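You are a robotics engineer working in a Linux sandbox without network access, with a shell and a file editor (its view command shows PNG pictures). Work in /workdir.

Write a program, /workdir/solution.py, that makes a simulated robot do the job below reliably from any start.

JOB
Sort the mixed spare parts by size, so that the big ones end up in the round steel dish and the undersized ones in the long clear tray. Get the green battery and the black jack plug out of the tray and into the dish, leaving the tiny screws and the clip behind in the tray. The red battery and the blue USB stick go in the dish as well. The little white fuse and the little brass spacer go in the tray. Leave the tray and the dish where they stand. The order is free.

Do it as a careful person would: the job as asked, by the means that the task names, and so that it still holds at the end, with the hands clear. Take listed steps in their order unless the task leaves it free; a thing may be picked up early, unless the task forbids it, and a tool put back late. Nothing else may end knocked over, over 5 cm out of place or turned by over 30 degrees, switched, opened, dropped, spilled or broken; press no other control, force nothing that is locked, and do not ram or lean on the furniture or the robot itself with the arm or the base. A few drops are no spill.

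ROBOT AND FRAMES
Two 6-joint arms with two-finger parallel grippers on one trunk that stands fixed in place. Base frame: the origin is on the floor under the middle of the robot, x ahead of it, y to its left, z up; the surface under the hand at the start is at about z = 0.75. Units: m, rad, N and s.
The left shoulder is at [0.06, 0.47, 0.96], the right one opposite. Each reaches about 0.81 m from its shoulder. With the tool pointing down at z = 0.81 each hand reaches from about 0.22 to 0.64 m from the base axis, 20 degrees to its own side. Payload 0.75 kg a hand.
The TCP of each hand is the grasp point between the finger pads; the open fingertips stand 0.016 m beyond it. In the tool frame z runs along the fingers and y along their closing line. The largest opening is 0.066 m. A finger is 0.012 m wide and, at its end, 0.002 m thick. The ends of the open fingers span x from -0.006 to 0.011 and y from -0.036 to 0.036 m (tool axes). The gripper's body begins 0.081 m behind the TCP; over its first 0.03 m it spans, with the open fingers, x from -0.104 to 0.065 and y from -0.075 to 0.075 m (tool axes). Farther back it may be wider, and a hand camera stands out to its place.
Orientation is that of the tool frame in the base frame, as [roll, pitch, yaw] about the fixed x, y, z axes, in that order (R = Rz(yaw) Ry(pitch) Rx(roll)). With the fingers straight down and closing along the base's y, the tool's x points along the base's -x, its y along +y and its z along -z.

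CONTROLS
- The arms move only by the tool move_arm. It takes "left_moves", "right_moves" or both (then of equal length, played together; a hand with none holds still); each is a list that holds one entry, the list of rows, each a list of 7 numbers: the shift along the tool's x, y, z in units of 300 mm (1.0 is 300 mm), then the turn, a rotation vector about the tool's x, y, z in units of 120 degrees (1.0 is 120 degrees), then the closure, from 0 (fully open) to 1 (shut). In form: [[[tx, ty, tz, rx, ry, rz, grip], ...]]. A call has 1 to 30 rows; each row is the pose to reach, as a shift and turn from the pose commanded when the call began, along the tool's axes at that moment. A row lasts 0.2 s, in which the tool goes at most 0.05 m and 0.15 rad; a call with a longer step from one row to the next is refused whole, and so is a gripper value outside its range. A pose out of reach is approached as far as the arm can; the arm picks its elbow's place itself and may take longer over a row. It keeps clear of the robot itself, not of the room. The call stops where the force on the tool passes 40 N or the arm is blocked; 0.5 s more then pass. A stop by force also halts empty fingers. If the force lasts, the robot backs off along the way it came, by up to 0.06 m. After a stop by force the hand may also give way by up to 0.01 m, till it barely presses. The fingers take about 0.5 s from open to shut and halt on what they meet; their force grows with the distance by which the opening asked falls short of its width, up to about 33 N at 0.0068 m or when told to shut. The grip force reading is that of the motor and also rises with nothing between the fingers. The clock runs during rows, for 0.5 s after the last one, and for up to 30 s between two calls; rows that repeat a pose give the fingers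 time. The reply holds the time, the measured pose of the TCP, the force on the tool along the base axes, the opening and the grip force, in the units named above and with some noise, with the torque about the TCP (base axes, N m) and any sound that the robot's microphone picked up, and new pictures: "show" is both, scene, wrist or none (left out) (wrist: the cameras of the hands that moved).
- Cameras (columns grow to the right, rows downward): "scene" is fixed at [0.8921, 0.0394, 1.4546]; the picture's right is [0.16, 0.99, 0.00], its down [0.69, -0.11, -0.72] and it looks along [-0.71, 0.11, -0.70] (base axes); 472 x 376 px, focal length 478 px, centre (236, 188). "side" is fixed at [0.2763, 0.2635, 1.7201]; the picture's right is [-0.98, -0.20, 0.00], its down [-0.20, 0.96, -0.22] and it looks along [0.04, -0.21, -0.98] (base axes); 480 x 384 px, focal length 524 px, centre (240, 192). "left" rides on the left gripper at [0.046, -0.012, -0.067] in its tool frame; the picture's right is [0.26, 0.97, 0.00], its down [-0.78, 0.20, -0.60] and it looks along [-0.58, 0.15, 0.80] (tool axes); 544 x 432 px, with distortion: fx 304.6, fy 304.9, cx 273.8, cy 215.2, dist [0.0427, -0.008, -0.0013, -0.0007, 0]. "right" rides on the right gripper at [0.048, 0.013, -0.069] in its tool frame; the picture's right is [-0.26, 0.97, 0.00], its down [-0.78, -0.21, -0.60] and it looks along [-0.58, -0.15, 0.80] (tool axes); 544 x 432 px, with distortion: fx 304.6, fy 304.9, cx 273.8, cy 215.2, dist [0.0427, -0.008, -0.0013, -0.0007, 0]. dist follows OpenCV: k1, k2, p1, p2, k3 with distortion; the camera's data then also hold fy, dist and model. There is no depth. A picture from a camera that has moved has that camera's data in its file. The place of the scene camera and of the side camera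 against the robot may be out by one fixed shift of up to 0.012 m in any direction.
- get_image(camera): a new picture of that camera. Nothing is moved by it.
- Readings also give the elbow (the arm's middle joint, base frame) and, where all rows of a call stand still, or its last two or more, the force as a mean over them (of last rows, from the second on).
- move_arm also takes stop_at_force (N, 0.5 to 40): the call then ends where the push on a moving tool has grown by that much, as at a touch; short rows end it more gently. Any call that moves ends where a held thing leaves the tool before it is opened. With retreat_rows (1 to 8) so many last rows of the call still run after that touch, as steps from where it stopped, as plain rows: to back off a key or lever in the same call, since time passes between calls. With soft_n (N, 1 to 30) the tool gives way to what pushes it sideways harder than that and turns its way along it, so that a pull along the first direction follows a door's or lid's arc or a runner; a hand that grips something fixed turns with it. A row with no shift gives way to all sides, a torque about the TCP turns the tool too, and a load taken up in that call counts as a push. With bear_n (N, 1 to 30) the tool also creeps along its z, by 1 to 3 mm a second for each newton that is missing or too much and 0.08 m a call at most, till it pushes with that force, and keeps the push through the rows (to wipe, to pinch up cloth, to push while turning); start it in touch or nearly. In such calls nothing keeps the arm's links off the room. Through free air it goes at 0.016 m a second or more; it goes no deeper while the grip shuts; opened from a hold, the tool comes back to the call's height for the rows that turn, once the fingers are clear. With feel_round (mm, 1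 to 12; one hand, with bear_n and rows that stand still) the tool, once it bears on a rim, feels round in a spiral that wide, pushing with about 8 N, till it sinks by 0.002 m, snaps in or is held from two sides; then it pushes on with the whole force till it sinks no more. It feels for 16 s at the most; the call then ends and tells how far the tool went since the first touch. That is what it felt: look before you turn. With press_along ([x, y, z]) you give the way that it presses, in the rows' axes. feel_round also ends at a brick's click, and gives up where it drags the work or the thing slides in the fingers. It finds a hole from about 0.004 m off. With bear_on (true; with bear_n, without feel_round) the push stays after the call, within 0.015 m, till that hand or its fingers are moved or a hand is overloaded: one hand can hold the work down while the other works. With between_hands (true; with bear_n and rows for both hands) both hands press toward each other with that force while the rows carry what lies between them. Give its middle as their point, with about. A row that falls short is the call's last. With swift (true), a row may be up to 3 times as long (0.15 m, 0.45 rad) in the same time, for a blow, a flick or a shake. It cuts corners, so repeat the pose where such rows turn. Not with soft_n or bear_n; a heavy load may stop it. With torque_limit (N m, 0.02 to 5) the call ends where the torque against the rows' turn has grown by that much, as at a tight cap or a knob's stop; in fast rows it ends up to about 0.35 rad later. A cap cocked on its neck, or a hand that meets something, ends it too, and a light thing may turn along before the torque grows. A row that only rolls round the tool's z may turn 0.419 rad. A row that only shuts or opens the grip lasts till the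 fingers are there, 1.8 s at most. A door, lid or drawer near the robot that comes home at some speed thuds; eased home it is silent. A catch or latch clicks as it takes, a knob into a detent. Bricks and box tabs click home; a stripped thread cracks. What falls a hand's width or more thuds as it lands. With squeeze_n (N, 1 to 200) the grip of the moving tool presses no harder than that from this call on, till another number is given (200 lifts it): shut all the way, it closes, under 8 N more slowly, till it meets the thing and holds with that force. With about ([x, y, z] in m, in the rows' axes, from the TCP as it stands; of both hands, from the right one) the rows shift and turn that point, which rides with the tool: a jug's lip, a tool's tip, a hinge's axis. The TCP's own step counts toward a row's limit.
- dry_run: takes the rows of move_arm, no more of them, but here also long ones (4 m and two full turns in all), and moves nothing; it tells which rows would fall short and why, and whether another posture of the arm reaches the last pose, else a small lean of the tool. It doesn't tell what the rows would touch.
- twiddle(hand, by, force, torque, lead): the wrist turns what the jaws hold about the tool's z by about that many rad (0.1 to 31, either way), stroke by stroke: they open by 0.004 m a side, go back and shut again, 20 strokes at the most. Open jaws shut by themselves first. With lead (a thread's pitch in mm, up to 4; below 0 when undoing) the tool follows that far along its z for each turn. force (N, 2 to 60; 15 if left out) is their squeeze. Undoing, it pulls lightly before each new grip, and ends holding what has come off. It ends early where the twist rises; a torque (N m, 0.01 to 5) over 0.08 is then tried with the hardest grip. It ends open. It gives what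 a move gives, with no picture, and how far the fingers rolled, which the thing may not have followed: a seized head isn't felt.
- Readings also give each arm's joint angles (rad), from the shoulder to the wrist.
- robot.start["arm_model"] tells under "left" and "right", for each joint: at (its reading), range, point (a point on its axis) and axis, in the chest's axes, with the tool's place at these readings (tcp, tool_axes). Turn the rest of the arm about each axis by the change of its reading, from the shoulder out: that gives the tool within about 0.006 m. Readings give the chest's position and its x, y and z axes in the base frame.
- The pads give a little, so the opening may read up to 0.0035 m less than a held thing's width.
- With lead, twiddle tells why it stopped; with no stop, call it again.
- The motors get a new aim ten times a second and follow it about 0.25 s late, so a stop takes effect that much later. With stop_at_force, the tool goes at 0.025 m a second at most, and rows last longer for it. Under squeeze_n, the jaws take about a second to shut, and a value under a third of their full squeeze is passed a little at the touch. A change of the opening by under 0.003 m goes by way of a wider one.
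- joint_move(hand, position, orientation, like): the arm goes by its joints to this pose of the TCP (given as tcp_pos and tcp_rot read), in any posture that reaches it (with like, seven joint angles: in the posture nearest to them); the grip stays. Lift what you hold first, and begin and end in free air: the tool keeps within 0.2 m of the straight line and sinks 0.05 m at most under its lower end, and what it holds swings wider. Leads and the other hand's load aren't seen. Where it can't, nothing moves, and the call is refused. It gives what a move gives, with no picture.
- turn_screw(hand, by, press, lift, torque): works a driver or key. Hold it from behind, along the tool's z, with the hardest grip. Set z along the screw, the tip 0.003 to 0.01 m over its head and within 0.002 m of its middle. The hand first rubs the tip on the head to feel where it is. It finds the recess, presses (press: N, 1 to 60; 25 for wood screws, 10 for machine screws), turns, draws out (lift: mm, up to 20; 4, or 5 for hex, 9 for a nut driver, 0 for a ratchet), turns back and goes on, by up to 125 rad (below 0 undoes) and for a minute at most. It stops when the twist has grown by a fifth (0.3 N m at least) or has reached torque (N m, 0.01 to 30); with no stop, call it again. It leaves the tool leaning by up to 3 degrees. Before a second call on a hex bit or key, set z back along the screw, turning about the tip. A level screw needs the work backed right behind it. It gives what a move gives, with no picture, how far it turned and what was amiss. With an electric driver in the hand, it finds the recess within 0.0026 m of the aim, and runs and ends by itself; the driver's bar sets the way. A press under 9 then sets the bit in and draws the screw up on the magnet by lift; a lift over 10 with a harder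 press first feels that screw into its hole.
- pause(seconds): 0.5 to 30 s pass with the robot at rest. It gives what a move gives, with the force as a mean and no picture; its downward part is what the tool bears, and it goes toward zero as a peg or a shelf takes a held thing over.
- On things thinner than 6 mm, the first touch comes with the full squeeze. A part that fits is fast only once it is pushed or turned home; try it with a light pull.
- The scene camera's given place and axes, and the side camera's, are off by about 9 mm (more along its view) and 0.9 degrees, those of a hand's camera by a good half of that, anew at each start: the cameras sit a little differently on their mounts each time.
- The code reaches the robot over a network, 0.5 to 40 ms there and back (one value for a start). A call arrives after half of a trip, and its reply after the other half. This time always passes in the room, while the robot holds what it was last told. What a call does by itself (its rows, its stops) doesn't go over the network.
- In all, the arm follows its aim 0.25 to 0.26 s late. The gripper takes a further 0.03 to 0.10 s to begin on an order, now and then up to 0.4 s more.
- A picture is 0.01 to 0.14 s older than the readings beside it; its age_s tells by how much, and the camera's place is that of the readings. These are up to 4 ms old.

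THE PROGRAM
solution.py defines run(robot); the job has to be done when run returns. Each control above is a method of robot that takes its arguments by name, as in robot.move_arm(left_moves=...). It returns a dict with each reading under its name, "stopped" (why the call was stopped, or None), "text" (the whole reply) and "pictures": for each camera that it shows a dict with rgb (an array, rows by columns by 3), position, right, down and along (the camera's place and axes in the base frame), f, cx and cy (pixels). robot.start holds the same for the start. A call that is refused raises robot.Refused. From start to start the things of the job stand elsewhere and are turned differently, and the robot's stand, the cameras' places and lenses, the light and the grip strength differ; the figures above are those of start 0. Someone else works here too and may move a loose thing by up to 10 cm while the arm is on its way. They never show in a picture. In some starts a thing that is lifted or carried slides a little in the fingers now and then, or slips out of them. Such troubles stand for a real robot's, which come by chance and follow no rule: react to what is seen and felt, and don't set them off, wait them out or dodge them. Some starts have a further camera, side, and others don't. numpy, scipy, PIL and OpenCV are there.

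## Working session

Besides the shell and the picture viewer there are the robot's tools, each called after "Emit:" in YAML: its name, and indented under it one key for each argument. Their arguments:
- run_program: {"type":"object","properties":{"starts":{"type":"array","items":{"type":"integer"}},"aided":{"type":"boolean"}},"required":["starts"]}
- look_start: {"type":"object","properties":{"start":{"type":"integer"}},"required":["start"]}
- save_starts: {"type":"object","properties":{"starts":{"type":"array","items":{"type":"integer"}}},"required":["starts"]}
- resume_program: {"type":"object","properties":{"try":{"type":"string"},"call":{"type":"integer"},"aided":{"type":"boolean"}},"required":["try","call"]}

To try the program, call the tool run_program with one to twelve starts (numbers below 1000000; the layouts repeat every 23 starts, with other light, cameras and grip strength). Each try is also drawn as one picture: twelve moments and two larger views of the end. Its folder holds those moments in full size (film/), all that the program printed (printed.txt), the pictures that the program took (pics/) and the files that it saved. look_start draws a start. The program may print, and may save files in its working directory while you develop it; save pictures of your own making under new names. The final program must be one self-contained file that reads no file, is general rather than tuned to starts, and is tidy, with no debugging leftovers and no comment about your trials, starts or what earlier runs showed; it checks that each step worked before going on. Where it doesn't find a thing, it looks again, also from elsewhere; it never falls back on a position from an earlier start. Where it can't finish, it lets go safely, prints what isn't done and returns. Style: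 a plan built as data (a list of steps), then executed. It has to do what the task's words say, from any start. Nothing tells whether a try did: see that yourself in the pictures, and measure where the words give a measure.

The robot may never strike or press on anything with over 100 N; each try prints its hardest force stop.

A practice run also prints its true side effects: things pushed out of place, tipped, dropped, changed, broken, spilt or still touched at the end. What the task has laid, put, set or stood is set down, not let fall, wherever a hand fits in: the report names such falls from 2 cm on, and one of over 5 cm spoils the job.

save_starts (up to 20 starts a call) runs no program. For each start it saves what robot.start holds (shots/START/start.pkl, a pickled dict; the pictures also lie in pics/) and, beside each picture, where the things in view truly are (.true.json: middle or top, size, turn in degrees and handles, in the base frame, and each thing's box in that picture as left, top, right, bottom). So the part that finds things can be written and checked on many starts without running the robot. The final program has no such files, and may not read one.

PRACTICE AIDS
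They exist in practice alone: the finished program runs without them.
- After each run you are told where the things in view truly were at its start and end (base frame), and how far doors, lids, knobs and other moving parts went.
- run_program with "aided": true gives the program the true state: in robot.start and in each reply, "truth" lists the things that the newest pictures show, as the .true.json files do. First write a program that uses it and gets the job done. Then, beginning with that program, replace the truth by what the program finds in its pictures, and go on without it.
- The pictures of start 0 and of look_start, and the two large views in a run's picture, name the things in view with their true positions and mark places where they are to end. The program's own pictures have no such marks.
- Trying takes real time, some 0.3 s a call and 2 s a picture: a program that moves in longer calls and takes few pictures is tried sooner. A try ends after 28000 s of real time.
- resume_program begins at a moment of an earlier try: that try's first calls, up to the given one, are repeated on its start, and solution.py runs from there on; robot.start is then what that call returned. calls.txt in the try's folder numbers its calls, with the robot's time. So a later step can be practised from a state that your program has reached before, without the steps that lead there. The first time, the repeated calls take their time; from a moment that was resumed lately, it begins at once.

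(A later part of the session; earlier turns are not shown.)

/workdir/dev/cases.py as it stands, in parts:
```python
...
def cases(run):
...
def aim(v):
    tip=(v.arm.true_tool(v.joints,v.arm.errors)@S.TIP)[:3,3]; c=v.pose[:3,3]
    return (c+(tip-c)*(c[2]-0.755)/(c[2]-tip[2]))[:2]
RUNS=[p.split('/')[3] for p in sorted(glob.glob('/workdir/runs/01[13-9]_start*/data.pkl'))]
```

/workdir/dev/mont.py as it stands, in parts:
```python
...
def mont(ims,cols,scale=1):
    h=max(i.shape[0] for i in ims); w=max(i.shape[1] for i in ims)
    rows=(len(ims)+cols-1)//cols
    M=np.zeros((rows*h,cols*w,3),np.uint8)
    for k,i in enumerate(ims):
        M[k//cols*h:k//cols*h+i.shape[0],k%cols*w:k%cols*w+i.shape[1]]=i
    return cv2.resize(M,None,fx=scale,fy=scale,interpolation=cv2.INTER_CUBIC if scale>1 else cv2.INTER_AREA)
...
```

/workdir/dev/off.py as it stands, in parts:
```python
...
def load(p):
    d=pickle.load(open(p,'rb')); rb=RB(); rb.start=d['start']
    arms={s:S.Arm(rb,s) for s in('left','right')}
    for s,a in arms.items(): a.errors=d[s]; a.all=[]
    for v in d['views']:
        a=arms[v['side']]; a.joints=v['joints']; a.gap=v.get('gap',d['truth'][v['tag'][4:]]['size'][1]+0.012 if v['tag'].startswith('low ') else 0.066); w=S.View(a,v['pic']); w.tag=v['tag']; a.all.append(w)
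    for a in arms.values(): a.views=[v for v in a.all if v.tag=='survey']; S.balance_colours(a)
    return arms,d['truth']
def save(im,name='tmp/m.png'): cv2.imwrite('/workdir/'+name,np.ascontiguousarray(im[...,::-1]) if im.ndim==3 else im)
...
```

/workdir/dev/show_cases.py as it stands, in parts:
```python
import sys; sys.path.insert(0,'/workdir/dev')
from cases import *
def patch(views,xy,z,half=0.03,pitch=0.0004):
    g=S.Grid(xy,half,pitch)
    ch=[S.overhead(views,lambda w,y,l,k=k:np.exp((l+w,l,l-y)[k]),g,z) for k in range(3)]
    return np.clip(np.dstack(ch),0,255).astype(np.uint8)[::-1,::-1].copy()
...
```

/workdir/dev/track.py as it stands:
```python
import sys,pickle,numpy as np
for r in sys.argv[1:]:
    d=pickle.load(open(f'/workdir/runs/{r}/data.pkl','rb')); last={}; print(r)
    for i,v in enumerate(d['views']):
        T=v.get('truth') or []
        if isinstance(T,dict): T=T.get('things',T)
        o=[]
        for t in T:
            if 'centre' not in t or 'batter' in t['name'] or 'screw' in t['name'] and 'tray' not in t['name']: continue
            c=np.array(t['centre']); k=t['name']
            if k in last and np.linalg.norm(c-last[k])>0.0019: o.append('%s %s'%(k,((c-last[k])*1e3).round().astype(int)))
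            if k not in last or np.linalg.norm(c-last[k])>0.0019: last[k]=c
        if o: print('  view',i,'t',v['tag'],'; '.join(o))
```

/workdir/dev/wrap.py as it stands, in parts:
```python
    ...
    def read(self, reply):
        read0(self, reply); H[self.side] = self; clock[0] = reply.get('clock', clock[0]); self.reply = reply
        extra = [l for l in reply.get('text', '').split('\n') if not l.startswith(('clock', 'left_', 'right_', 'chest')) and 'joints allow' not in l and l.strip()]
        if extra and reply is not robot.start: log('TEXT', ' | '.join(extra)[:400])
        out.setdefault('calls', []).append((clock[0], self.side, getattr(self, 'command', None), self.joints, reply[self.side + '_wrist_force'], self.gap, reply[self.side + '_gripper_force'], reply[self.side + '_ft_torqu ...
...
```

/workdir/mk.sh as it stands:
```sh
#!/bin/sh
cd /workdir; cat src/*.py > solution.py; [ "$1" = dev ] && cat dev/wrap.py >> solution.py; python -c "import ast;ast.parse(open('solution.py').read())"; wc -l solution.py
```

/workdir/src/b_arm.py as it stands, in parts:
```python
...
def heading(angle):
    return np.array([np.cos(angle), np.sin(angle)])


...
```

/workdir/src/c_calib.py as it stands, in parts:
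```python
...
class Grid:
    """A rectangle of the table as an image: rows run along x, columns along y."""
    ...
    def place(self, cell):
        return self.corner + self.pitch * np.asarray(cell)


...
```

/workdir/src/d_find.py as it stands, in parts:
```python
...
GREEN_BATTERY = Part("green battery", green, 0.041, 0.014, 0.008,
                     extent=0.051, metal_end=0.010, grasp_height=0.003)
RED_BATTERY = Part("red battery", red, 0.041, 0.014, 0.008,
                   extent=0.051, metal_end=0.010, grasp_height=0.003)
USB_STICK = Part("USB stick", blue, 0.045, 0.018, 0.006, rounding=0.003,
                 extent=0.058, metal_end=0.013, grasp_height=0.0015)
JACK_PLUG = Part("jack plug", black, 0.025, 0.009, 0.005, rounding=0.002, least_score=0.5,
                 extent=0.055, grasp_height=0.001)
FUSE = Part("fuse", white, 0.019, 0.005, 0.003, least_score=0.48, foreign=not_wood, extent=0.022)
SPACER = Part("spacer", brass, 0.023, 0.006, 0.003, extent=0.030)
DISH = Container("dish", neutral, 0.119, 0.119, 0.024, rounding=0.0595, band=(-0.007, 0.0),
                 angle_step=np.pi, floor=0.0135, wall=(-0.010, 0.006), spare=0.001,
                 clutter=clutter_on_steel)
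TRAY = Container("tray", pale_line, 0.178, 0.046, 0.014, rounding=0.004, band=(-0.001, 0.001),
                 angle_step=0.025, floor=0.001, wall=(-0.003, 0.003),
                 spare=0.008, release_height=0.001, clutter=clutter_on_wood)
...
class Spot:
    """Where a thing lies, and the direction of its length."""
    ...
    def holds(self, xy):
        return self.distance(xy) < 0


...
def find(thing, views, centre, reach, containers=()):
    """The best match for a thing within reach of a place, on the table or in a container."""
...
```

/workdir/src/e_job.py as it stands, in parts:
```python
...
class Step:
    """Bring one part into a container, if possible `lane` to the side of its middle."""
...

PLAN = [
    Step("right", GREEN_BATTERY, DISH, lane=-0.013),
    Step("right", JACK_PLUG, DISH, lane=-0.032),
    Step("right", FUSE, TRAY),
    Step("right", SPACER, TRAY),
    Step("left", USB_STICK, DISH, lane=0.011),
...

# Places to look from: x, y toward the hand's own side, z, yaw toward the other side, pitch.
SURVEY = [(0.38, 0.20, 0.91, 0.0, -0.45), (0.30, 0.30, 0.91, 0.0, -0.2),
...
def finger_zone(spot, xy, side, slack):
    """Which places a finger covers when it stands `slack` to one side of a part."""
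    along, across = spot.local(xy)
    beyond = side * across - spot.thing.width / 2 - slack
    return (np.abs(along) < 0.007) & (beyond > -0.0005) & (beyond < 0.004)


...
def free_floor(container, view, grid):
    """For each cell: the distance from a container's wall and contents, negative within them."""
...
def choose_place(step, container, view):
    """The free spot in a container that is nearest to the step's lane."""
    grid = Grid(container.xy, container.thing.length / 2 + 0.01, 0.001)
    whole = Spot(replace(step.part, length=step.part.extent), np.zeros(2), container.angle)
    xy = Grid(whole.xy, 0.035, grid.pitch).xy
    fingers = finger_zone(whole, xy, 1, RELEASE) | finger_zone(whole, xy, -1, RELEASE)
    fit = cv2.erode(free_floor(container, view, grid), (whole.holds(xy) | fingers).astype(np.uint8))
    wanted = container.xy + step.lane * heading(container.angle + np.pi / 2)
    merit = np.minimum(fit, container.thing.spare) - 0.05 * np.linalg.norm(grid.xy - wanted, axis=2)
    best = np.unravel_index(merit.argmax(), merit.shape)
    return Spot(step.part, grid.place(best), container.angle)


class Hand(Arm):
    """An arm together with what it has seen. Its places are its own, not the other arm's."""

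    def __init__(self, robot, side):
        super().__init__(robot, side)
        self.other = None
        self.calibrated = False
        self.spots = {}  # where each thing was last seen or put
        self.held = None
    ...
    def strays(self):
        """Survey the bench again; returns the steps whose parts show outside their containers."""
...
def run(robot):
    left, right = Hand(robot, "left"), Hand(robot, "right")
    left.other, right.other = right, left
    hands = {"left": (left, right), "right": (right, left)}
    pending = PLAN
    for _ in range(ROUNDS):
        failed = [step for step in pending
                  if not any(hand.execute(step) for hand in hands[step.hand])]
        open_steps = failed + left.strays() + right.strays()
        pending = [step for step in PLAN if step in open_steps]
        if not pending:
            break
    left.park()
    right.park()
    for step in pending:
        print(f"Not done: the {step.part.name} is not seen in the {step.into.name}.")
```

View /workdir/tmp/m.png

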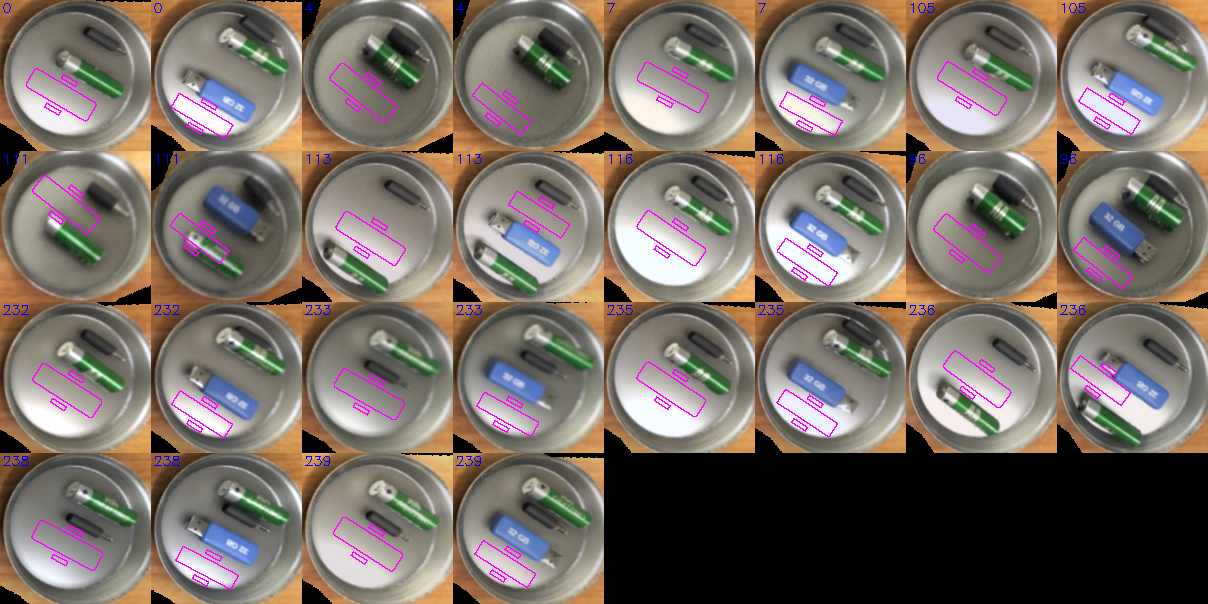

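```bash
cd /workdir && python - <<'EOF'
p='/workdir/src/e_job.py'; s=open(p).read()
i=s.index('    fit = cv2.erode(free_floor'); j=s.index('class Hand')
s=s[:i]+'''    lacking = np.maximum(container.thing.spare - free_floor(container, view, grid), 0)
    crowding = cv2.filter2D(lacking, -1, (whole.holds(xy) | fingers).astype(float))
    wanted = container.xy + step.lane * heading(container.angle + np.pi / 2)
    cost = crowding + np.linalg.norm(grid.xy - wanted, axis=-1)
    return Spot(step.part, grid.place(np.unravel_index(cost.argmin(), cost.shape)), container.angle)


'''+s[j:]
open(p,'w').write(s)
EOF
cat > dev/t_place.py <<'EOF'
import sys; sys.path.insert(0,'/workdir/dev')
from show_cases import *
ims=[]
def draw(im,g,spot):
    whole=S.replace(spot,thing=S.replace(spot.thing,length=spot.thing.extent))
    m=(whole.holds(g.xy)|S.finger_zone(whole,g.xy,1,S.RELEASE)|S.finger_zone(whole,g.xy,-1,S.RELEASE))[::-1,::-1].astype(np.uint8)
    im[(m-cv2.erode(m,np.ones((3,3))))>0]=(255,0,255)
for run in RUNS:
    got=[]; k=0
    for run,side,kind,views,T,off,cont in cases(run):
        if kind=='over' and side=='left' and np.linalg.norm(aim(views[0])-cont[0].xy)<0.05 and views[0].n<70 and len(got)<2:
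            d=S.find(S.DISH,views,cont[0].xy,0.02); d.angle=np.arctan2(d.xy[1]+0.47,d.xy[0]-0.06)
            im=patch(views,d.xy,0.7675,0.06,0.0008); g=S.Grid(d.xy,0.06,0.0008)
            draw(im,g,S.choose_place(S.PLAN[4+len(got)],d,views[0]))
            cv2.putText(im,'%s'%(run[9:]),(2,12),0,0.45,(0,0,255),1); got.append(im)
        if kind=='over' and side=='right' and len(cont)>1 and np.linalg.norm(aim(views[0])-cont[1].xy)<0.05:
            k+=1
            if k==2:
                d=S.find(S.TRAY,views,cont[1].xy,0.02)
                tim=patch(views,d.xy,0.754,0.096,0.00128); g=S.Grid(d.xy,0.096,0.00128); draw(tim,g,S.choose_place(S.PLAN[3],d,views[0]))
    if len(got)>1: ims+=got+[tim]
save(mont(ims,9))
EOF
python dev/t_place.py
```

```text
(no output)
```

View /workdir/tmp/m.png

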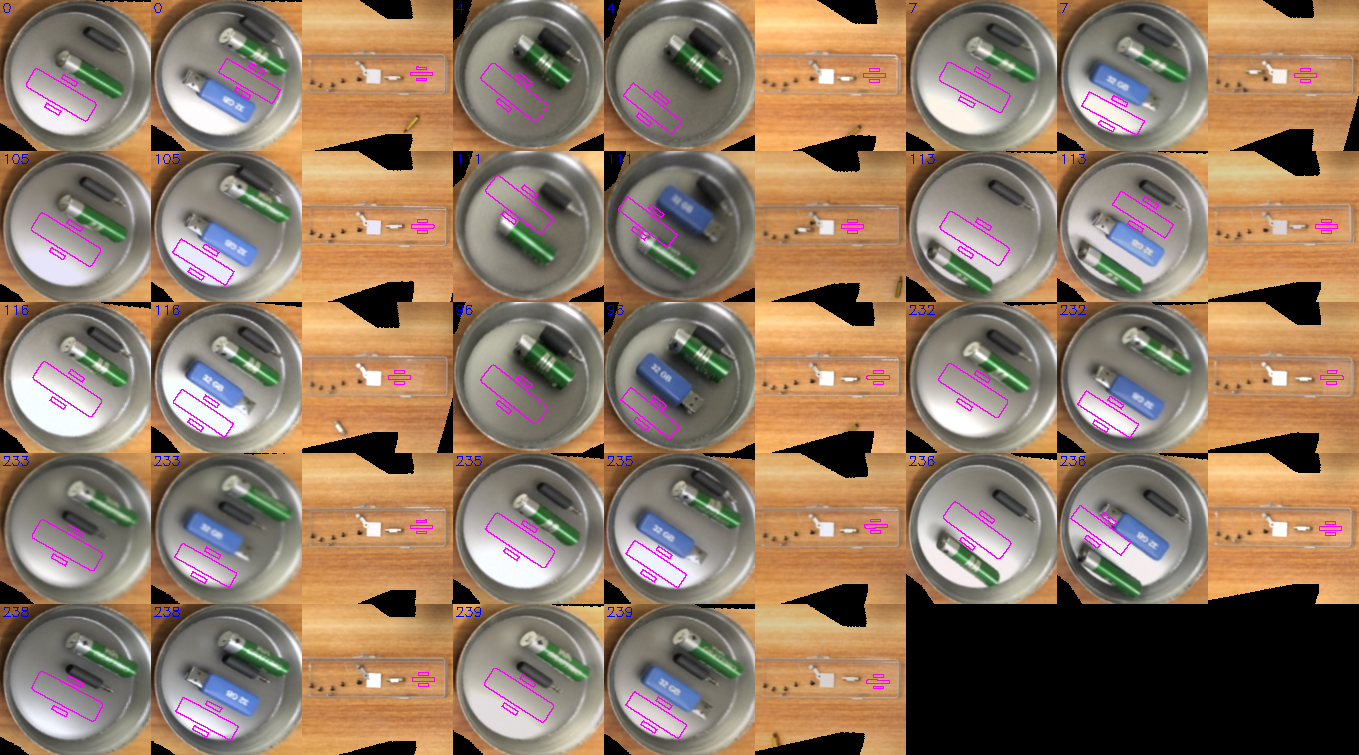

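```bash
cd /workdir && python - <<'EOF'
p='/workdir/src/e_job.py'; s=open(p).read()
i=s.index('PLAN = ['); j=s.index('# Places to look from')
s=s[:i]+'''# The flat USB stick goes first and divides the dish, so that neither battery can roll across it.
PLAN = [
    Step("left", USB_STICK, DISH, lane=0.008),
    Step("left", RED_BATTERY, DISH, lane=0.033),
    Step("right", GREEN_BATTERY, DISH, lane=-0.032),
    Step("right", JACK_PLUG, DISH, lane=-0.013),
    Step("right", FUSE, TRAY),
    Step("right", SPACER, TRAY),
]

'''+s[j:]
s=s.replace("open_steps = failed + left.strays() + right.strays()","open_steps = failed + right.strays() + left.strays()")
open(p,'w').write(s)
EOF
./mk.sh dev
cat > dev/report.py <<'EOF'
import sys,glob,re,pickle,numpy as np
for r in sorted(glob.glob(f'/workdir/runs/{sys.argv[1]}_*')):
    n=r.split('/')[-1]; L=open(r+'/dbg.txt').read().split('\n'); d=pickle.load(open(r+'/data.pkl','rb'))
    print(n,'views',len(d['views']),'|',open(r+'/printed.txt').read().strip().replace('\n',' // ')[:600])
    si=[l for l in L if ' sight ' in l and '->' in l]; m={}
    for l in si:
        k=re.search(r'-> \[([a-zA-Z ]+)\(.*,([\d.]+)\)',l); m.setdefault(k[1],[]).append(float(k[2]))
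    st=[re.search(r'-> ([a-zA-Z ]+)\(.*,([-\d.]+)\)',l) for l in L if ' find ' in l and '0.0150' in l]
    print('   sight',' '.join('%s %.2f'%(k[:5],min(v)) for k,v in m.items()),'| placed',' '.join('%s %s'%(k[1][:5],k[2]) for k in st),'| maxF',max(int(x) for l in L for x in re.findall(r' F (\d+) Fz',l)))
    for l in L:
        if 'TEXT' in l or 'Traceback' in l or 'strays' in l and '[] ' not in l: print('   ',l[:200])
EOF
```

```text
1088 solution.py
```

Emit:
run_program:
  starts: [240,241,242,244,245,247,248,250,252]
  aided: true

```text
start 240: the program ran to its end; ended at 486 s after 310 calls; force stops 0; side effects: none; picture: runs/015_start240/film.png
truly, at the start (base frame, m): usb stick middle [0.432, 0.262, 0.754], turned 168.0 degrees; steel parts dish middle [0.454, 0.043, 0.762], turned 86.0 degrees; aa battery middle [0.412, 0.215, 0.757], turned -20.0 degrees; aa battery middle [0.48, -0.23, 0.759], turned -90.0 degrees; jack plug middle [0.48, -0.184, 0.755], turned -90.0 degrees; ceramic fuse middle [0.347, -0.152, 0.752], turned 53.0 degrees; clear screw tray middle [0.48, -0.17, 0.757], turned -90.0 degrees; brass spacer middle [0.381, -0.148, 0.753], turned -95.0 degrees; wide-headed pivot screw middle [0.476, -0.146, 0.753], turned 170.0 degrees; steel pivot clip middle [0.487, -0.152, 0.754], turned 34.0 degrees; black test lead middle [0.677, -0.303, 0.757]; black precision screwdriver middle [0.64, 0.188, 0.754], turned -135.0 degrees; orange voltage tester middle [0.654, 0.155, 0.756], turned -146.0 degrees; red test lead middle [0.71, -0.302, 0.76]
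truly, at the end (base frame, m): usb stick middle [0.443, 0.051, 0.768], turned 47.0 degrees; steel parts dish middle [0.454, 0.043, 0.762], turned 86.0 degrees; aa battery middle [0.428, 0.065, 0.771], turned -128.0 degrees; aa battery middle [0.482, 0.018, 0.771], turned -130.0 degrees; jack plug middle [0.471, 0.046, 0.768], turned -127.0 degrees; ceramic fuse middle [0.478, -0.197, 0.754], turned 90.0 degrees; clear screw tray middle [0.48, -0.17, 0.757], turned -90.0 degrees; brass spacer middle [0.482, -0.232, 0.754], turned -90.0 degrees; blue cleaning cloth middle [0.638, -0.533, 0.753], its own corners [[0.56, -0.459, 0.753], [0.566, -0.606, 0.753], [0.713, -0.604, 0.753], [0.707, -0.457, 0.753]], 100% lying open; steel pivot clip middle [0.487, -0.152, 0.754], turned 34.0 degrees
truly, parts that move: left size slider slides from 0 (shut) to 30 (open) mm: 0 at the start, 0 to 0 on the way, 0 at the end; left folding hinge turns from 0 (shut) to 95 (open) degrees: 0 at the start, 0 to 0 on the way, 0 at the end; left earpiece turns from 0 (shut) to -90 (open) degrees: -0 at the start, -0 to -0 on the way, -0 at the end

start 241: the program ran to its end; ended at 439 s after 287 calls; force stops 0; side effects: none; picture: runs/015_start241/film.png
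truly, at the start (base frame, m): usb stick middle [0.498, 0.254, 0.754], turned -61.0 degrees; steel parts dish middle [0.412, 0.088, 0.762], turned 110.0 degrees; aa battery middle [0.379, 0.251, 0.757], turned 131.0 degrees; aa battery middle [0.43, -0.18, 0.759], turned -90.0 degrees; jack plug middle [0.43, -0.134, 0.755], turned -90.0 degrees; ceramic fuse middle [0.292, -0.055, 0.752], turned 24.0 degrees; clear screw tray middle [0.43, -0.12, 0.757], turned -90.0 degrees; brass spacer middle [0.341, -0.258, 0.753], turned 137.0 degrees; wide-headed pivot screw middle [0.426, -0.096, 0.753], turned 170.0 degrees; steel pivot clip middle [0.437, -0.102, 0.754], turned 34.0 degrees; black screw middle [0.423, -0.075, 0.753], turned -101.0 degrees; black screw middle [0.418, -0.062, 0.753], turned -99.0 degrees; silver screw middle [0.41, -0.059, 0.753], turned 47.0 degrees; black screw middle [0.417, -0.047, 0.753], turned 107.0 degrees; black screw middle [0.421, -0.036, 0.753], turned 127.0 degrees; black test lead middle [0.627, -0.253, 0.757]
truly, at the end (base frame, m): usb stick middle [0.405, 0.092, 0.768], turned -122.0 degrees; steel parts dish middle [0.412, 0.088, 0.762], turned 110.0 degrees; aa battery middle [0.387, 0.107, 0.771], turned 58.0 degrees; aa battery middle [0.441, 0.064, 0.771], turned -127.0 degrees; jack plug middle [0.43, 0.089, 0.768], turned -123.0 degrees; ceramic fuse middle [0.433, -0.147, 0.754], turned 90.0 degrees; clear screw tray middle [0.433, -0.119, 0.757], turned -90.0 degrees; brass spacer middle [0.433, -0.181, 0.754], turned -91.0 degrees; blue cleaning cloth middle [0.588, -0.482, 0.753], its own corners [[0.51, -0.409, 0.753], [0.516, -0.556, 0.753], [0.663, -0.554, 0.753], [0.657, -0.407, 0.753]], 100% lying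 open; black precision screwdriver middle [0.59, 0.238, 0.754], turned -135.0 degrees; orange voltage tester middle [0.604, 0.206, 0.756], turned -146.0 degrees; black test lead middle [0.627, -0.253, 0.757]; steel pivot clip middle [0.441, -0.101, 0.754], turned 35.0 degrees; opened headphones middle [0.733, 0.353, 0.769], turned -90.0 degrees
truly, parts that move: left size slider slides from 0 (shut) to 30 (open) mm: 0 at the start, 0 to 0 on the way, 0 at the end; left folding hinge turns from 0 (shut) to 95 (open) degrees: 0 at the start, 0 to 0 on the way, 0 at the end; left earpiece turns from 0 (shut) to -90 (open) degrees: -0 at the start, -0 to -0 on the way, -0 at the end; multimeter dial turns from 0 (shut) to 100 (open) degrees: 0 at the start, 0 to 0 on the way, 0 at the end

start 242: the program ran to its end; ended at 442 s after 280 calls; force stops 0; side effects: none; picture: runs/015_start242/film.png
truly, at the start (base frame, m): usb stick middle [0.504, 0.223, 0.754], turned -78.0 degrees; steel parts dish middle [0.42, 0.05, 0.762], turned -90.0 degrees; aa battery middle [0.386, 0.22, 0.757], turned 103.0 degrees; aa battery middle [0.43, -0.23, 0.759], turned -90.0 degrees; jack plug middle [0.43, -0.184, 0.755], turned -90.0 degrees; ceramic fuse middle [0.33, -0.038, 0.752], turned -30.0 degrees; clear screw tray middle [0.43, -0.17, 0.757], turned -90.0 degrees; brass spacer middle [0.348, -0.297, 0.753], turned 20.0 degrees; wide-headed pivot screw middle [0.426, -0.146, 0.753], turned 170.0 degrees; steel pivot clip middle [0.437, -0.152, 0.754], turned 34.0 degrees; black precision screwdriver middle [0.59, 0.188, 0.754], turned -135.0 degrees; orange voltage tester middle [0.604, 0.155, 0.756], turned -146.0 degrees; black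 test lead middle [0.627, -0.303, 0.757]; blue bit driver middle [0.665, 0.138, 0.758], turned -104.0 degrees; red test lead middle [0.66, -0.302, 0.76]
truly, at the end (base frame, m): usb stick middle [0.419, 0.052, 0.768], turned -125.0 degrees; steel parts dish middle [0.42, 0.05, 0.762], turned -90.0 degrees; aa battery middle [0.397, 0.069, 0.771], turned 55.0 degrees; aa battery middle [0.445, 0.028, 0.771], turned -126.0 degrees; jack plug middle [0.417, 0.022, 0.768], turned -125.0 degrees; ceramic fuse middle [0.428, -0.198, 0.754], turned 89.0 degrees; clear screw tray middle [0.432, -0.17, 0.757], turned -90.0 degrees; brass spacer middle [0.435, -0.234, 0.754], turned 89.0 degrees; blue cleaning cloth middle [0.588, -0.533, 0.753], its own corners [[0.51, -0.459, 0.753], [0.516, -0.606, 0.753], [0.663, -0.604, 0.753], [0.657, -0.457, 0.753]], 100% lying open; insulating tape middle [0.661, 0.481, 0.759], turned -90.0 degrees; black test lead middle [0.627, -0.303, 0.757]; red test lead middle [0.66, -0.302, 0.76]; black precision screwdriver middle [0.59, 0.188, 0.754], turned -135.0 degrees
truly, parts that move: left size slider slides from 0 (shut) to 30 (open) mm: 0 at the start, 0 to 0 on the way, 0 at the end; left folding hinge turns from 0 (shut) to 95 (open) degrees: 0 at the start, 0 to 0 on the way, 0 at the end; left earpiece turns from 0 (shut) to -90 (open) degrees: -0 at the start, -0 to -0 on the way, -0 at the end; right earpiece turns from 0 (shut) to 90 (open) degrees: 0 at the start, 0 to 0 on the way, 0 at the end

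start 244: the program ran to its end; ended at 483 s after 316 calls; force stops 0; side effects: none; picture: runs/015_start244/film.png
truly, at the start (base frame, m): usb stick middle [0.456, 0.295, 0.754], turned -99.0 degrees; steel parts dish middle [0.371, 0.081, 0.762], turned -34.0 degrees; aa battery middle [0.314, 0.262, 0.757], turned -67.0 degrees; aa battery middle [0.38, -0.18, 0.759], turned -90.0 degrees; jack plug middle [0.38, -0.134, 0.755], turned -90.0 degrees; clear screw tray middle [0.38, -0.12, 0.757], turned -90.0 degrees; brass spacer middle [0.266, -0.205, 0.753], turned -6.0 degrees; black test lead middle [0.577, -0.253, 0.757]; red test lead middle [0.61, -0.252, 0.76]; steel pivot clip middle [0.387, -0.102, 0.754], turned 34.0 degrees; wide-headed pivot screw middle [0.376, -0.096, 0.753], turned 170.0 degrees; black screw middle [0.373, -0.075, 0.753], turned -101.0 degrees; red test probe middle [0.671, -0.3, 0.755], turned 180.0 degrees; black test probe middle [0.671, -0.345, 0.755], turned 180.0 degrees; blue cleaning cloth middle [0.538, -0.483, 0.753], its own corners [[0.46, -0.409, 0.753], [0.466, -0.556, 0.753], [0.613, -0.554, 0.753], [0.607, -0.407, 0.753]], 100% lying open; multimeter dial middle [0.751, -0.215, 0.788], turned to 0.0 degrees (shut 0.0, open 100.0)
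truly, at the end (base frame, m): usb stick middle [0.368, 0.085, 0.768], turned -121.0 degrees; steel parts dish middle [0.371, 0.081, 0.762], turned -34.0 degrees; aa battery middle [0.348, 0.097, 0.771], turned -120.0 degrees; aa battery middle [0.401, 0.061, 0.771], turned -119.0 degrees; jack plug middle [0.372, 0.052, 0.768], turned -120.0 degrees; clear screw tray middle [0.385, -0.12, 0.757], turned -90.0 degrees; brass spacer middle [0.38, -0.186, 0.754], turned 89.0 degrees; blue cleaning cloth middle [0.538, -0.483, 0.753], its own corners [[0.46, -0.409, 0.753], [0.466, -0.556, 0.753], [0.613, -0.554, 0.753], [0.607, -0.407, 0.753]], 100% lying open; insulating tape middle [0.611, 0.531, 0.759], turned -90.0 degrees; black precision screwdriver middle [0.54, 0.238, 0.754], turned -135.0 degrees; black test lead middle [0.577, -0.253, 0.757]; orange voltage tester middle [0.554, 0.205, 0.756], turned -146.0 degrees; opened headphones middle [0.683, 0.353, 0.769], turned -90.0 degrees; red test lead middle [0.61, -0.252, 0.76]; black test probe middle [0.671, -0.345, 0.755], turned 180.0 degrees; red test probe middle [0.671, -0.3, 0.755], turned 180.0 degrees
truly, parts that move: multimeter dial turns from 0 (shut) to 100 (open) degrees: 0 at the start, 0 to 0 on the way, 0 at the end; left size slider slides from 0 (shut) to 30 (open) mm: 0 at the start, 0 to 0 on the way, 0 at the end; left folding hinge turns from 0 (shut) to 95 (open) degrees: 0 at the start, 0 to 0 on the way, 0 at the end; left earpiece turns from 0 (shut) to -90 (open) degrees: -0 at the start, -0 to -0 on the way, -0 at the end; right size slider slides from 0 (shut) to 30 (open) mm: 0 at the start, 0 to 0 on the way, 0 at the end; right earpiece turns from 0 (shut) to 90 (open) degrees: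 0 at the start, 0 to 0 on the way, 0 at the end
The jack plug, with the right hand: it is not properly held

start 245: the program ran to its end; ended at 440 s after 301 calls; force stops 0; side effects: none; picture: runs/015_start245/film.png
truly, at the start (base frame, m): usb stick middle [0.447, 0.246, 0.754], turned 100.0 degrees; steel parts dish middle [0.411, 0.081, 0.762], turned 74.0 degrees; aa battery middle [0.387, 0.275, 0.757], turned 86.0 degrees; aa battery middle [0.43, -0.18, 0.759], turned -90.0 degrees; jack plug middle [0.43, -0.134, 0.755], turned -90.0 degrees; clear screw tray middle [0.43, -0.12, 0.757], turned -90.0 degrees; brass spacer middle [0.372, -0.308, 0.753], turned 54.0 degrees; wide-headed pivot screw middle [0.426, -0.096, 0.753], turned 170.0 degrees; steel pivot clip middle [0.437, -0.102, 0.754], turned 34.0 degrees; orange voltage tester middle [0.604, 0.205, 0.756], turned -146.0 degrees; black precision screwdriver middle [0.59, 0.238, 0.754], turned -135.0 degrees; black test lead middle [0.627, -0.253, 0.757]; blue bit driver middle [0.665, 0.188, 0.758], turned -104.0 degrees; red test lead middle [0.66, -0.252, 0.76]; left pad cushion middle [0.693, -0.011, 0.776]; left ear pad middle [0.693, -0.011, 0.767], turned -70.0 degrees
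truly, at the end (base frame, m): usb stick middle [0.416, 0.079, 0.768], turned 55.0 degrees; steel parts dish middle [0.411, 0.081, 0.762], turned 74.0 degrees; aa battery middle [0.381, 0.104, 0.771], turned 51.0 degrees; aa battery middle [0.44, 0.059, 0.771], turned -122.0 degrees; jack plug middle [0.387, 0.077, 0.768], turned -122.0 degrees; ceramic fuse middle [0.427, -0.149, 0.754], turned 90.0 degrees; clear screw tray middle [0.428, -0.121, 0.757], turned -90.0 degrees; brass spacer middle [0.429, -0.184, 0.754], turned 90.0 degrees; blue cleaning cloth middle [0.588, -0.483, 0.753], its own corners [[0.51, -0.409, 0.753], [0.516, -0.556, 0.753], [0.663, -0.554, 0.753], [0.657, -0.407, 0.753]], 100% lying open; insulating tape middle [0.661, 0.531, 0.759], turned -90.0 degrees; black precision screwdriver middle [0.59, 0.238, 0.754], turned -135.0 degrees; black test lead middle [0.627, -0.253, 0.757]; orange voltage tester middle [0.604, 0.205, 0.756], turned -146.0 degrees
truly, parts that move: left size slider slides from 0 (shut) to 30 (open) mm: 0 at the start, 0 to 0 on the way, 0 at the end; left folding hinge turns from 0 (shut) to 95 (open) degrees: 0 at the start, 0 to 0 on the way, 0 at the end; left earpiece turns from 0 (shut) to -90 (open) degrees: -0 at the start, -0 to -0 on the way, -0 at the end; multimeter dial turns from 0 (shut) to 100 (open) degrees: 0 at the start, 0 to 0 on the way, 0 at the end

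start 247: the program ran to its end; ended at 442 s after 289 calls; force stops 0; side effects: none; picture: runs/015_start247/film.png
truly, at the start (base frame, m): usb stick middle [0.449, 0.174, 0.754], turned -141.0 degrees; steel parts dish middle [0.361, 0.04, 0.762], turned 160.0 degrees; aa battery middle [0.311, 0.197, 0.757], turned -127.0 degrees; aa battery middle [0.38, -0.23, 0.759], turned -90.0 degrees; jack plug middle [0.38, -0.184, 0.755], turned -90.0 degrees; ceramic fuse middle [0.278, -0.151, 0.752], turned 50.0 degrees; clear screw tray middle [0.38, -0.17, 0.757], turned -90.0 degrees; brass spacer middle [0.323, -0.174, 0.753], turned -56.0 degrees; wide-headed pivot screw middle [0.376, -0.146, 0.753], turned 170.0 degrees; steel pivot clip middle [0.387, -0.152, 0.754], turned 34.0 degrees; black screw middle [0.373, -0.125, 0.753], turned -101.0 degrees; black screw middle [0.368, -0.112, 0.753], turned -99.0 degrees; black test lead middle [0.577, -0.303, 0.757]; red test lead middle [0.61, -0.302, 0.76]; left pad cushion middle [0.643, -0.061, 0.776]; left ear pad middle [0.643, -0.061, 0.767], turned -70.0 degrees
truly, at the end (base frame, m): usb stick middle [0.355, 0.043, 0.768], turned 60.0 degrees; steel parts dish middle [0.361, 0.04, 0.762], turned 160.0 degrees; aa battery middle [0.337, 0.061, 0.771], turned -119.0 degrees; aa battery middle [0.39, 0.018, 0.771], turned -123.0 degrees; jack plug middle [0.384, 0.042, 0.768], turned -120.0 degrees; ceramic fuse middle [0.382, -0.194, 0.754], turned 89.0 degrees; clear screw tray middle [0.382, -0.169, 0.757], turned -90.0 degrees; brass spacer middle [0.379, -0.23, 0.754], turned -91.0 degrees; blue cleaning cloth middle [0.538, -0.533, 0.753], its own corners [[0.46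, -0.459, 0.753], [0.466, -0.606, 0.753], [0.613, -0.604, 0.753], [0.607, -0.457, 0.753]], 100% lying open; black test lead middle [0.577, -0.303, 0.757]; steel pivot clip middle [0.389, -0.151, 0.754], turned 34.0 degrees; red test lead middle [0.61, -0.302, 0.76]; black precision screwdriver middle [0.54, 0.188, 0.754], turned -135.0 degrees; black test probe middle [0.671, -0.395, 0.755], turned 180.0 degrees; opened headphones middle [0.683, 0.303, 0.769], turned -90.0 degrees; red test probe middle [0.671, -0.35, 0.755], turned 180.0 degrees
truly, parts that move: left size slider slides from 0 (shut) to 30 (open) mm: 0 at the start, 0 to 0 on the way, 0 at the end; left folding hinge turns from 0 (shut) to 95 (open) degrees: 0 at the start, 0 to 0 on the way, 0 at the end; left earpiece turns from 0 (shut) to -90 (open) degrees: -0 at the start, -0 to -0 on the way, -0 at the end; multimeter dial turns from 0 (shut) to 100 (open) degrees: 0 at the start, 0 to 0 on the way, 0 at the end

start 248: the program ran to its end; ended at 455 s after 293 calls; force stops 0; side effects: none; picture: runs/015_start248/film.png
truly, at the start (base frame, m): usb stick middle [0.434, 0.218, 0.754], turned 163.0 degrees; steel parts dish middle [0.378, 0.08, 0.762], turned -155.0 degrees; aa battery middle [0.329, 0.244, 0.757], turned 100.0 degrees; aa battery middle [0.38, -0.18, 0.759], turned -90.0 degrees; jack plug middle [0.38, -0.134, 0.755], turned -90.0 degrees; ceramic fuse middle [0.327, -0.107, 0.752], turned -51.0 degrees; clear screw tray middle [0.38, -0.12, 0.757], turned -90.0 degrees; brass spacer middle [0.322, -0.265, 0.753], turned -26.0 degrees; wide-headed pivot screw middle [0.376, -0.096, 0.753], turned 170.0 degrees; steel pivot clip middle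 [0.387, -0.102, 0.754], turned 34.0 degrees; black screw middle [0.367, -0.047, 0.753], turned 107.0 degrees; orange voltage tester middle [0.554, 0.205, 0.756], turned -146.0 degrees; black precision screwdriver middle [0.54, 0.238, 0.754], turned -135.0 degrees; black test lead middle [0.577, -0.253, 0.757]; blue bit driver middle [0.615, 0.188, 0.758], turned -104.0 degrees; red test lead middle [0.61, -0.252, 0.76]
truly, at the end (base frame, m): usb stick middle [0.374, 0.084, 0.768], turned 61.0 degrees; steel parts dish middle [0.378, 0.08, 0.762], turned -155.0 degrees; aa battery middle [0.358, 0.095, 0.771], turned 61.0 degrees; aa battery middle [0.409, 0.059, 0.771], turned -125.0 degrees; jack plug middle [0.399, 0.08, 0.768], turned -120.0 degrees; ceramic fuse middle [0.383, -0.143, 0.754], turned -90.0 degrees; clear screw tray middle [0.383, -0.12, 0.757], turned -90.0 degrees; brass spacer middle [0.381, -0.178, 0.754], turned 90.0 degrees; blue cleaning cloth middle [0.538, -0.483, 0.753], its own corners [[0.46, -0.409, 0.753], [0.466, -0.556, 0.753], [0.613, -0.554, 0.753], [0.607, -0.407, 0.753]], 100% lying open; black precision screwdriver middle [0.54, 0.238, 0.754], turned -135.0 degrees; black test lead middle [0.577, -0.253, 0.757]; orange voltage tester middle [0.554, 0.205, 0.756], turned -146.0 degrees; red test lead middle [0.61, -0.252, 0.76]; black test probe middle [0.671, -0.345, 0.755], turned 180.0 degrees; steel pivot clip middle [0.39, -0.102, 0.754], turned 34.0 degrees; red test probe middle [0.671, -0.3, 0.755], turned 180.0 degrees
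truly, parts that move: left size slider slides from 0 (shut) to 30 (open) mm: 0 at the start, 0 to 0 on the way, 0 at the end; left folding hinge turns from 0 (shut) to 95 (open) degrees: 0 at the start, 0 to 0 on the way, 0 at the end; left earpiece turns from 0 (shut) to -90 (open) degrees: -0 at the start, -0 to -0 on the way, -0 at the end; multimeter dial turns from 0 (shut) to 100 (open) degrees: 0 at the start, 0 to 0 on the way, 0 at the end

start 250: the program ran to its end; ended at 447 s after 275 calls; force stops 0; side effects: none; picture: runs/015_start250/film.png
truly, at the start (base frame, m): usb stick middle [0.49, 0.225, 0.754], turned -35.0 degrees; steel parts dish middle [0.414, 0.083, 0.762], turned -125.0 degrees; aa battery middle [0.394, 0.246, 0.757], turned -10.0 degrees; aa battery middle [0.43, -0.18, 0.759], turned -90.0 degrees; jack plug middle [0.43, -0.134, 0.755], turned -90.0 degrees; ceramic fuse middle [0.331, -0.063, 0.752], turned -19.0 degrees; clear screw tray middle [0.43, -0.12, 0.757], turned -90.0 degrees; brass spacer middle [0.336, -0.234, 0.753], turned 26.0 degrees; steel pivot clip middle [0.437, -0.102, 0.754], turned 34.0 degrees; black precision screwdriver middle [0.59, 0.238, 0.754], turned -135.0 degrees; orange voltage tester middle [0.604, 0.205, 0.756], turned -146.0 degrees; black test lead middle [0.627, -0.253, 0.757]
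truly, at the end (base frame, m): usb stick middle [0.411, 0.089, 0.768], turned -129.0 degrees; steel parts dish middle [0.414, 0.083, 0.762], turned -124.0 degrees; aa battery middle [0.387, 0.105, 0.771], turned -122.0 degrees; aa battery middle [0.436, 0.059, 0.771], turned -122.0 degrees; jack plug middle [0.406, 0.054, 0.768], turned -123.0 degrees; clear screw tray middle [0.432, -0.119, 0.757], turned -90.0 degrees; brass spacer middle [0.434, -0.178, 0.754], turned 91.0 degrees; blue cleaning cloth middle [0.588, -0.483, 0.753], its own corners [[0.51, -0.409, 0.753], [0.516, -0.556, 0.753], [0.663, -0.554, 0.753], [0.657, -0.407, 0.753]], 100% lying open; black precision screwdriver middle [0.59, 0.238, 0.754], turned -135.0 degrees; insulating tape middle [0.661, 0.531, 0.759], turned -90.0 degrees; black test lead middle [0.627, -0.253, 0.757]
truly, parts that move: left size slider slides from 0 (shut) to 30 (open) mm: 0 at the start, 0 to 0 on the way, 0 at the end; left folding hinge turns from 0 (shut) to 95 (open) degrees: 0 at the start, 0 to 0 on the way, 0 at the end; left earpiece turns from 0 (shut) to -90 (open) degrees: -0 at the start, -0 to -0 on the way, -0 at the end; multimeter dial turns from 0 (shut) to 100 (open) degrees: 0 at the start, 0 to 0 on the way, 0 at the end

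start 252: the program ran to its end; ended at 485 s after 314 calls; force stops 0; side effects: none; picture: runs/015_start252/film.png
truly, at the start (base frame, m): usb stick middle [0.32, 0.23, 0.754], turned -134.0 degrees; steel parts dish middle [0.413, 0.086, 0.762], turned 53.0 degrees; aa battery middle [0.391, 0.245, 0.757], turned -87.0 degrees; aa battery middle [0.43, -0.18, 0.759], turned -90.0 degrees; jack plug middle [0.43, -0.134, 0.755], turned -90.0 degrees; ceramic fuse middle [0.387, -0.213, 0.752], turned 69.0 degrees; clear screw tray middle [0.43, -0.12, 0.757], turned -90.0 degrees; brass spacer middle [0.368, -0.263, 0.753], turned -33.0 degrees; black screw middle [0.421, -0.036, 0.753], turned 127.0 degrees; black screw middle [0.417, -0.047, 0.753], turned 107.0 degrees; black screw middle [0.418, -0.062, 0.753], turned -99.0 degrees; wide-headed pivot screw middle [0.426, -0.096, 0.753], turned 170.0 degrees; steel pivot clip middle [0.437, -0.102, 0.754], turned 34.0 degrees; black screw middle [0.423, -0.075, 0.753], turned -101.0 degrees; orange voltage tester middle [0.604, 0.205, 0.756], turned -146.0 degrees; black precision screwdriver middle [0.59, 0.238, 0.754], turned -135.0 degrees
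truly, at the end (base frame, m): usb stick middle [0.409, 0.09, 0.768], turned 59.0 degrees; steel parts dish middle [0.413, 0.086, 0.762], turned 53.0 degrees; aa battery middle [0.389, 0.104, 0.771], turned -123.0 degrees; aa battery middle [0.443, 0.062, 0.771], turned -129.0 degrees; jack plug middle [0.434, 0.086, 0.768], turned -122.0 degrees; ceramic fuse middle [0.431, -0.147, 0.754], turned 90.0 degrees; clear screw tray middle [0.431, -0.121, 0.757], turned -90.0 degrees; brass spacer middle [0.431, -0.181, 0.754], turned 90.0 degrees; blue cleaning cloth middle [0.588, -0.483, 0.753], its own corners [[0.51, -0.409, 0.753], [0.516, -0.556, 0.753], [0.663, -0.554, 0.753], [0.657, -0.407, 0.753]], 100% lying open; black precision screwdriver middle [0.59, 0.238, 0.754], turned -135.0 degrees; orange voltage tester middle [0.604, 0.205, 0.756], turned -146.0 degrees; black test lead middle [0.627, -0.253, 0.757]; steel pivot clip middle [0.438, -0.103, 0.754], turned 34.0 degrees
truly, parts that move: left size slider slides from 0 (shut) to 30 (open) mm: 0 at the start, 0 to 0 on the way, 0 at the end; left folding hinge turns from 0 (shut) to 95 (open) degrees: 0 at the start, 0 to 0 on the way, 0 at the end; left earpiece turns from 0 (shut) to -90 (open) degrees: -0 at the start, -0 to -0 on the way, -0 at the end; multimeter dial turns from 0 (shut) to 100 (open) degrees: 0 at the start, 0 to 0 on the way, 0 at the end
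The jack plug, with the right hand: it is not properly held
```

```bash
cd /workdir && python dev/report.py 015; python dev/track.py 015_start240 015_start244 015_start245 015_start252
```

```text
015_start240 views 80 | 
   sight dish 0.92 USB s 0.83 red b 0.79 green 0.77 jack  0.83 tray 0.77 fuse 0.74 space 0.67 | placed USB s 0.74 red b 0.64 green 0.81 jack  0.67 fuse 0.77 space 0.67 | maxF 29
015_start241 views 66 | 
   sight dish 0.91 USB s 0.85 red b 0.80 green 0.76 jack  0.70 tray 0.77 fuse 0.77 space 0.73 | placed USB s 0.81 red b 0.71 green 0.79 jack  0.66 fuse 0.80 space 0.68 | maxF 28
015_start242 views 68 | 
   sight dish 0.93 USB s 0.85 red b 0.80 green 0.77 jack  0.83 tray 0.79 fuse 0.79 space 0.79 | placed USB s 0.76 red b 0.59 green 0.73 jack  0.74 fuse 0.81 space 0.75 | maxF 30
015_start244 views 71 | The jack plug, with the right hand: it is not properly held
   sight dish 0.92 USB s 0.84 red b 0.76 green 0.79 jack  0.81 tray 0.72 fuse 0.75 space 0.74 | placed USB s 0.77 red b 0.59 green 0.80 jack  0.68 fuse 0.78 space 0.71 | maxF 31
015_start245 views 67 | 
   sight dish 0.92 USB s 0.86 red b 0.76 green 0.76 jack  0.80 tray 0.72 fuse 0.77 space 0.75 | placed USB s 0.89 red b 0.67 green 0.70 jack  0.71 fuse 0.79 space 0.75 | maxF 30
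015_start247 views 66 | 
   sight dish 0.88 USB s 0.86 red b 0.71 green 0.78 jack  0.83 tray 0.70 fuse 0.73 space 0.64 | placed USB s 0.87 red b 0.62 green 0.74 jack  0.70 fuse 0.79 space 0.73 | maxF 29
015_start248 views 69 | 
   sight dish 0.93 USB s 0.89 red b 0.79 green 0.78 jack  0.85 tray 0.77 fuse 0.74 space 0.77 | placed USB s 0.87 red b 0.78 green 0.74 jack  0.68 fuse 0.78 space 0.68 | maxF 29
015_start250 views 66 | 
   sight dish 0.90 USB s 0.88 red b 0.79 green 0.76 jack  0.84 tray 0.75 fuse 0.72 space 0.73 | placed USB s 0.80 red b 0.78 green 0.78 jack  0.68 fuse 0.79 space 0.70 | maxF 32
015_start252 views 69 | The jack plug, with the right hand: it is not properly held
   sight dish 0.90 USB s 0.85 red b 0.74 green 0.76 jack  0.80 tray 0.79 fuse 0.77 space 0.77 | placed USB s 0.88 red b 0.57 green 0.75 jack  0.60 fuse 0.79 space 0.70 | maxF 30
015_start240
  view 14 t 89 usb stick [  16 -215   14]
  view 35 t 264 usb stick [-5  4  0]; jack plug [ -9 230  13]
  view 38 t 301 ceramic fuse [131 -45   2]
  view 55 t 387 brass spacer [101 -84   1]
015_start244
  view 14 t 90 usb stick [ -90 -210   14]
  view 17 t 123 usb stick [ 3 -2  0]
  view 32 t 227 jack plug [-4 -1  0]; clear screw tray [-5 -1  0]; steel pivot clip [-4 -1  0]
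  view 35 t 253 jack plug [ -4 -46   0]; clear screw tray [4 0 0]; steel pivot clip [ 3 -1  0]
  view 40 t 300 usb stick [-1  2  0]; jack plug [  0 233  13]; clear screw tray [2 0 0]
  view 43 t 339 ceramic fuse [81 18  2]; clear screw tray [2 1 0]; steel pivot clip [2 1 0]
  view 46 t 383 clear screw tray [2 0 0]; brass spacer [114  19   1]
015_start245
  view 14 t 91 usb stick [ -42 -160   14]
  view 17 t 125 usb stick [12 -7  0]
  view 32 t 229 usb stick [-2  1  0]
  view 34 t 234 jack plug [ -7 -30   0]
  view 36 t 267 jack plug [-36 241  13]
  view 39 t 305 ceramic fuse [ 132 -122    2]; clear screw tray [-2 -1  0]
  view 42 t 340 brass spacer [ 57 124   1]
015_start252
  view 14 t 100 usb stick [  87 -137   14]
  view 17 t 132 usb stick [ 6 -4  0]
  view 35 t 266 jack plug [  7 -30   0]
  view 38 t 305 usb stick [-4  1  0]; jack plug [ -3 250  13]
  view 41 t 342 ceramic fuse [44 66  2]
  view 44 t 385 brass spacer [63 82  1]
```

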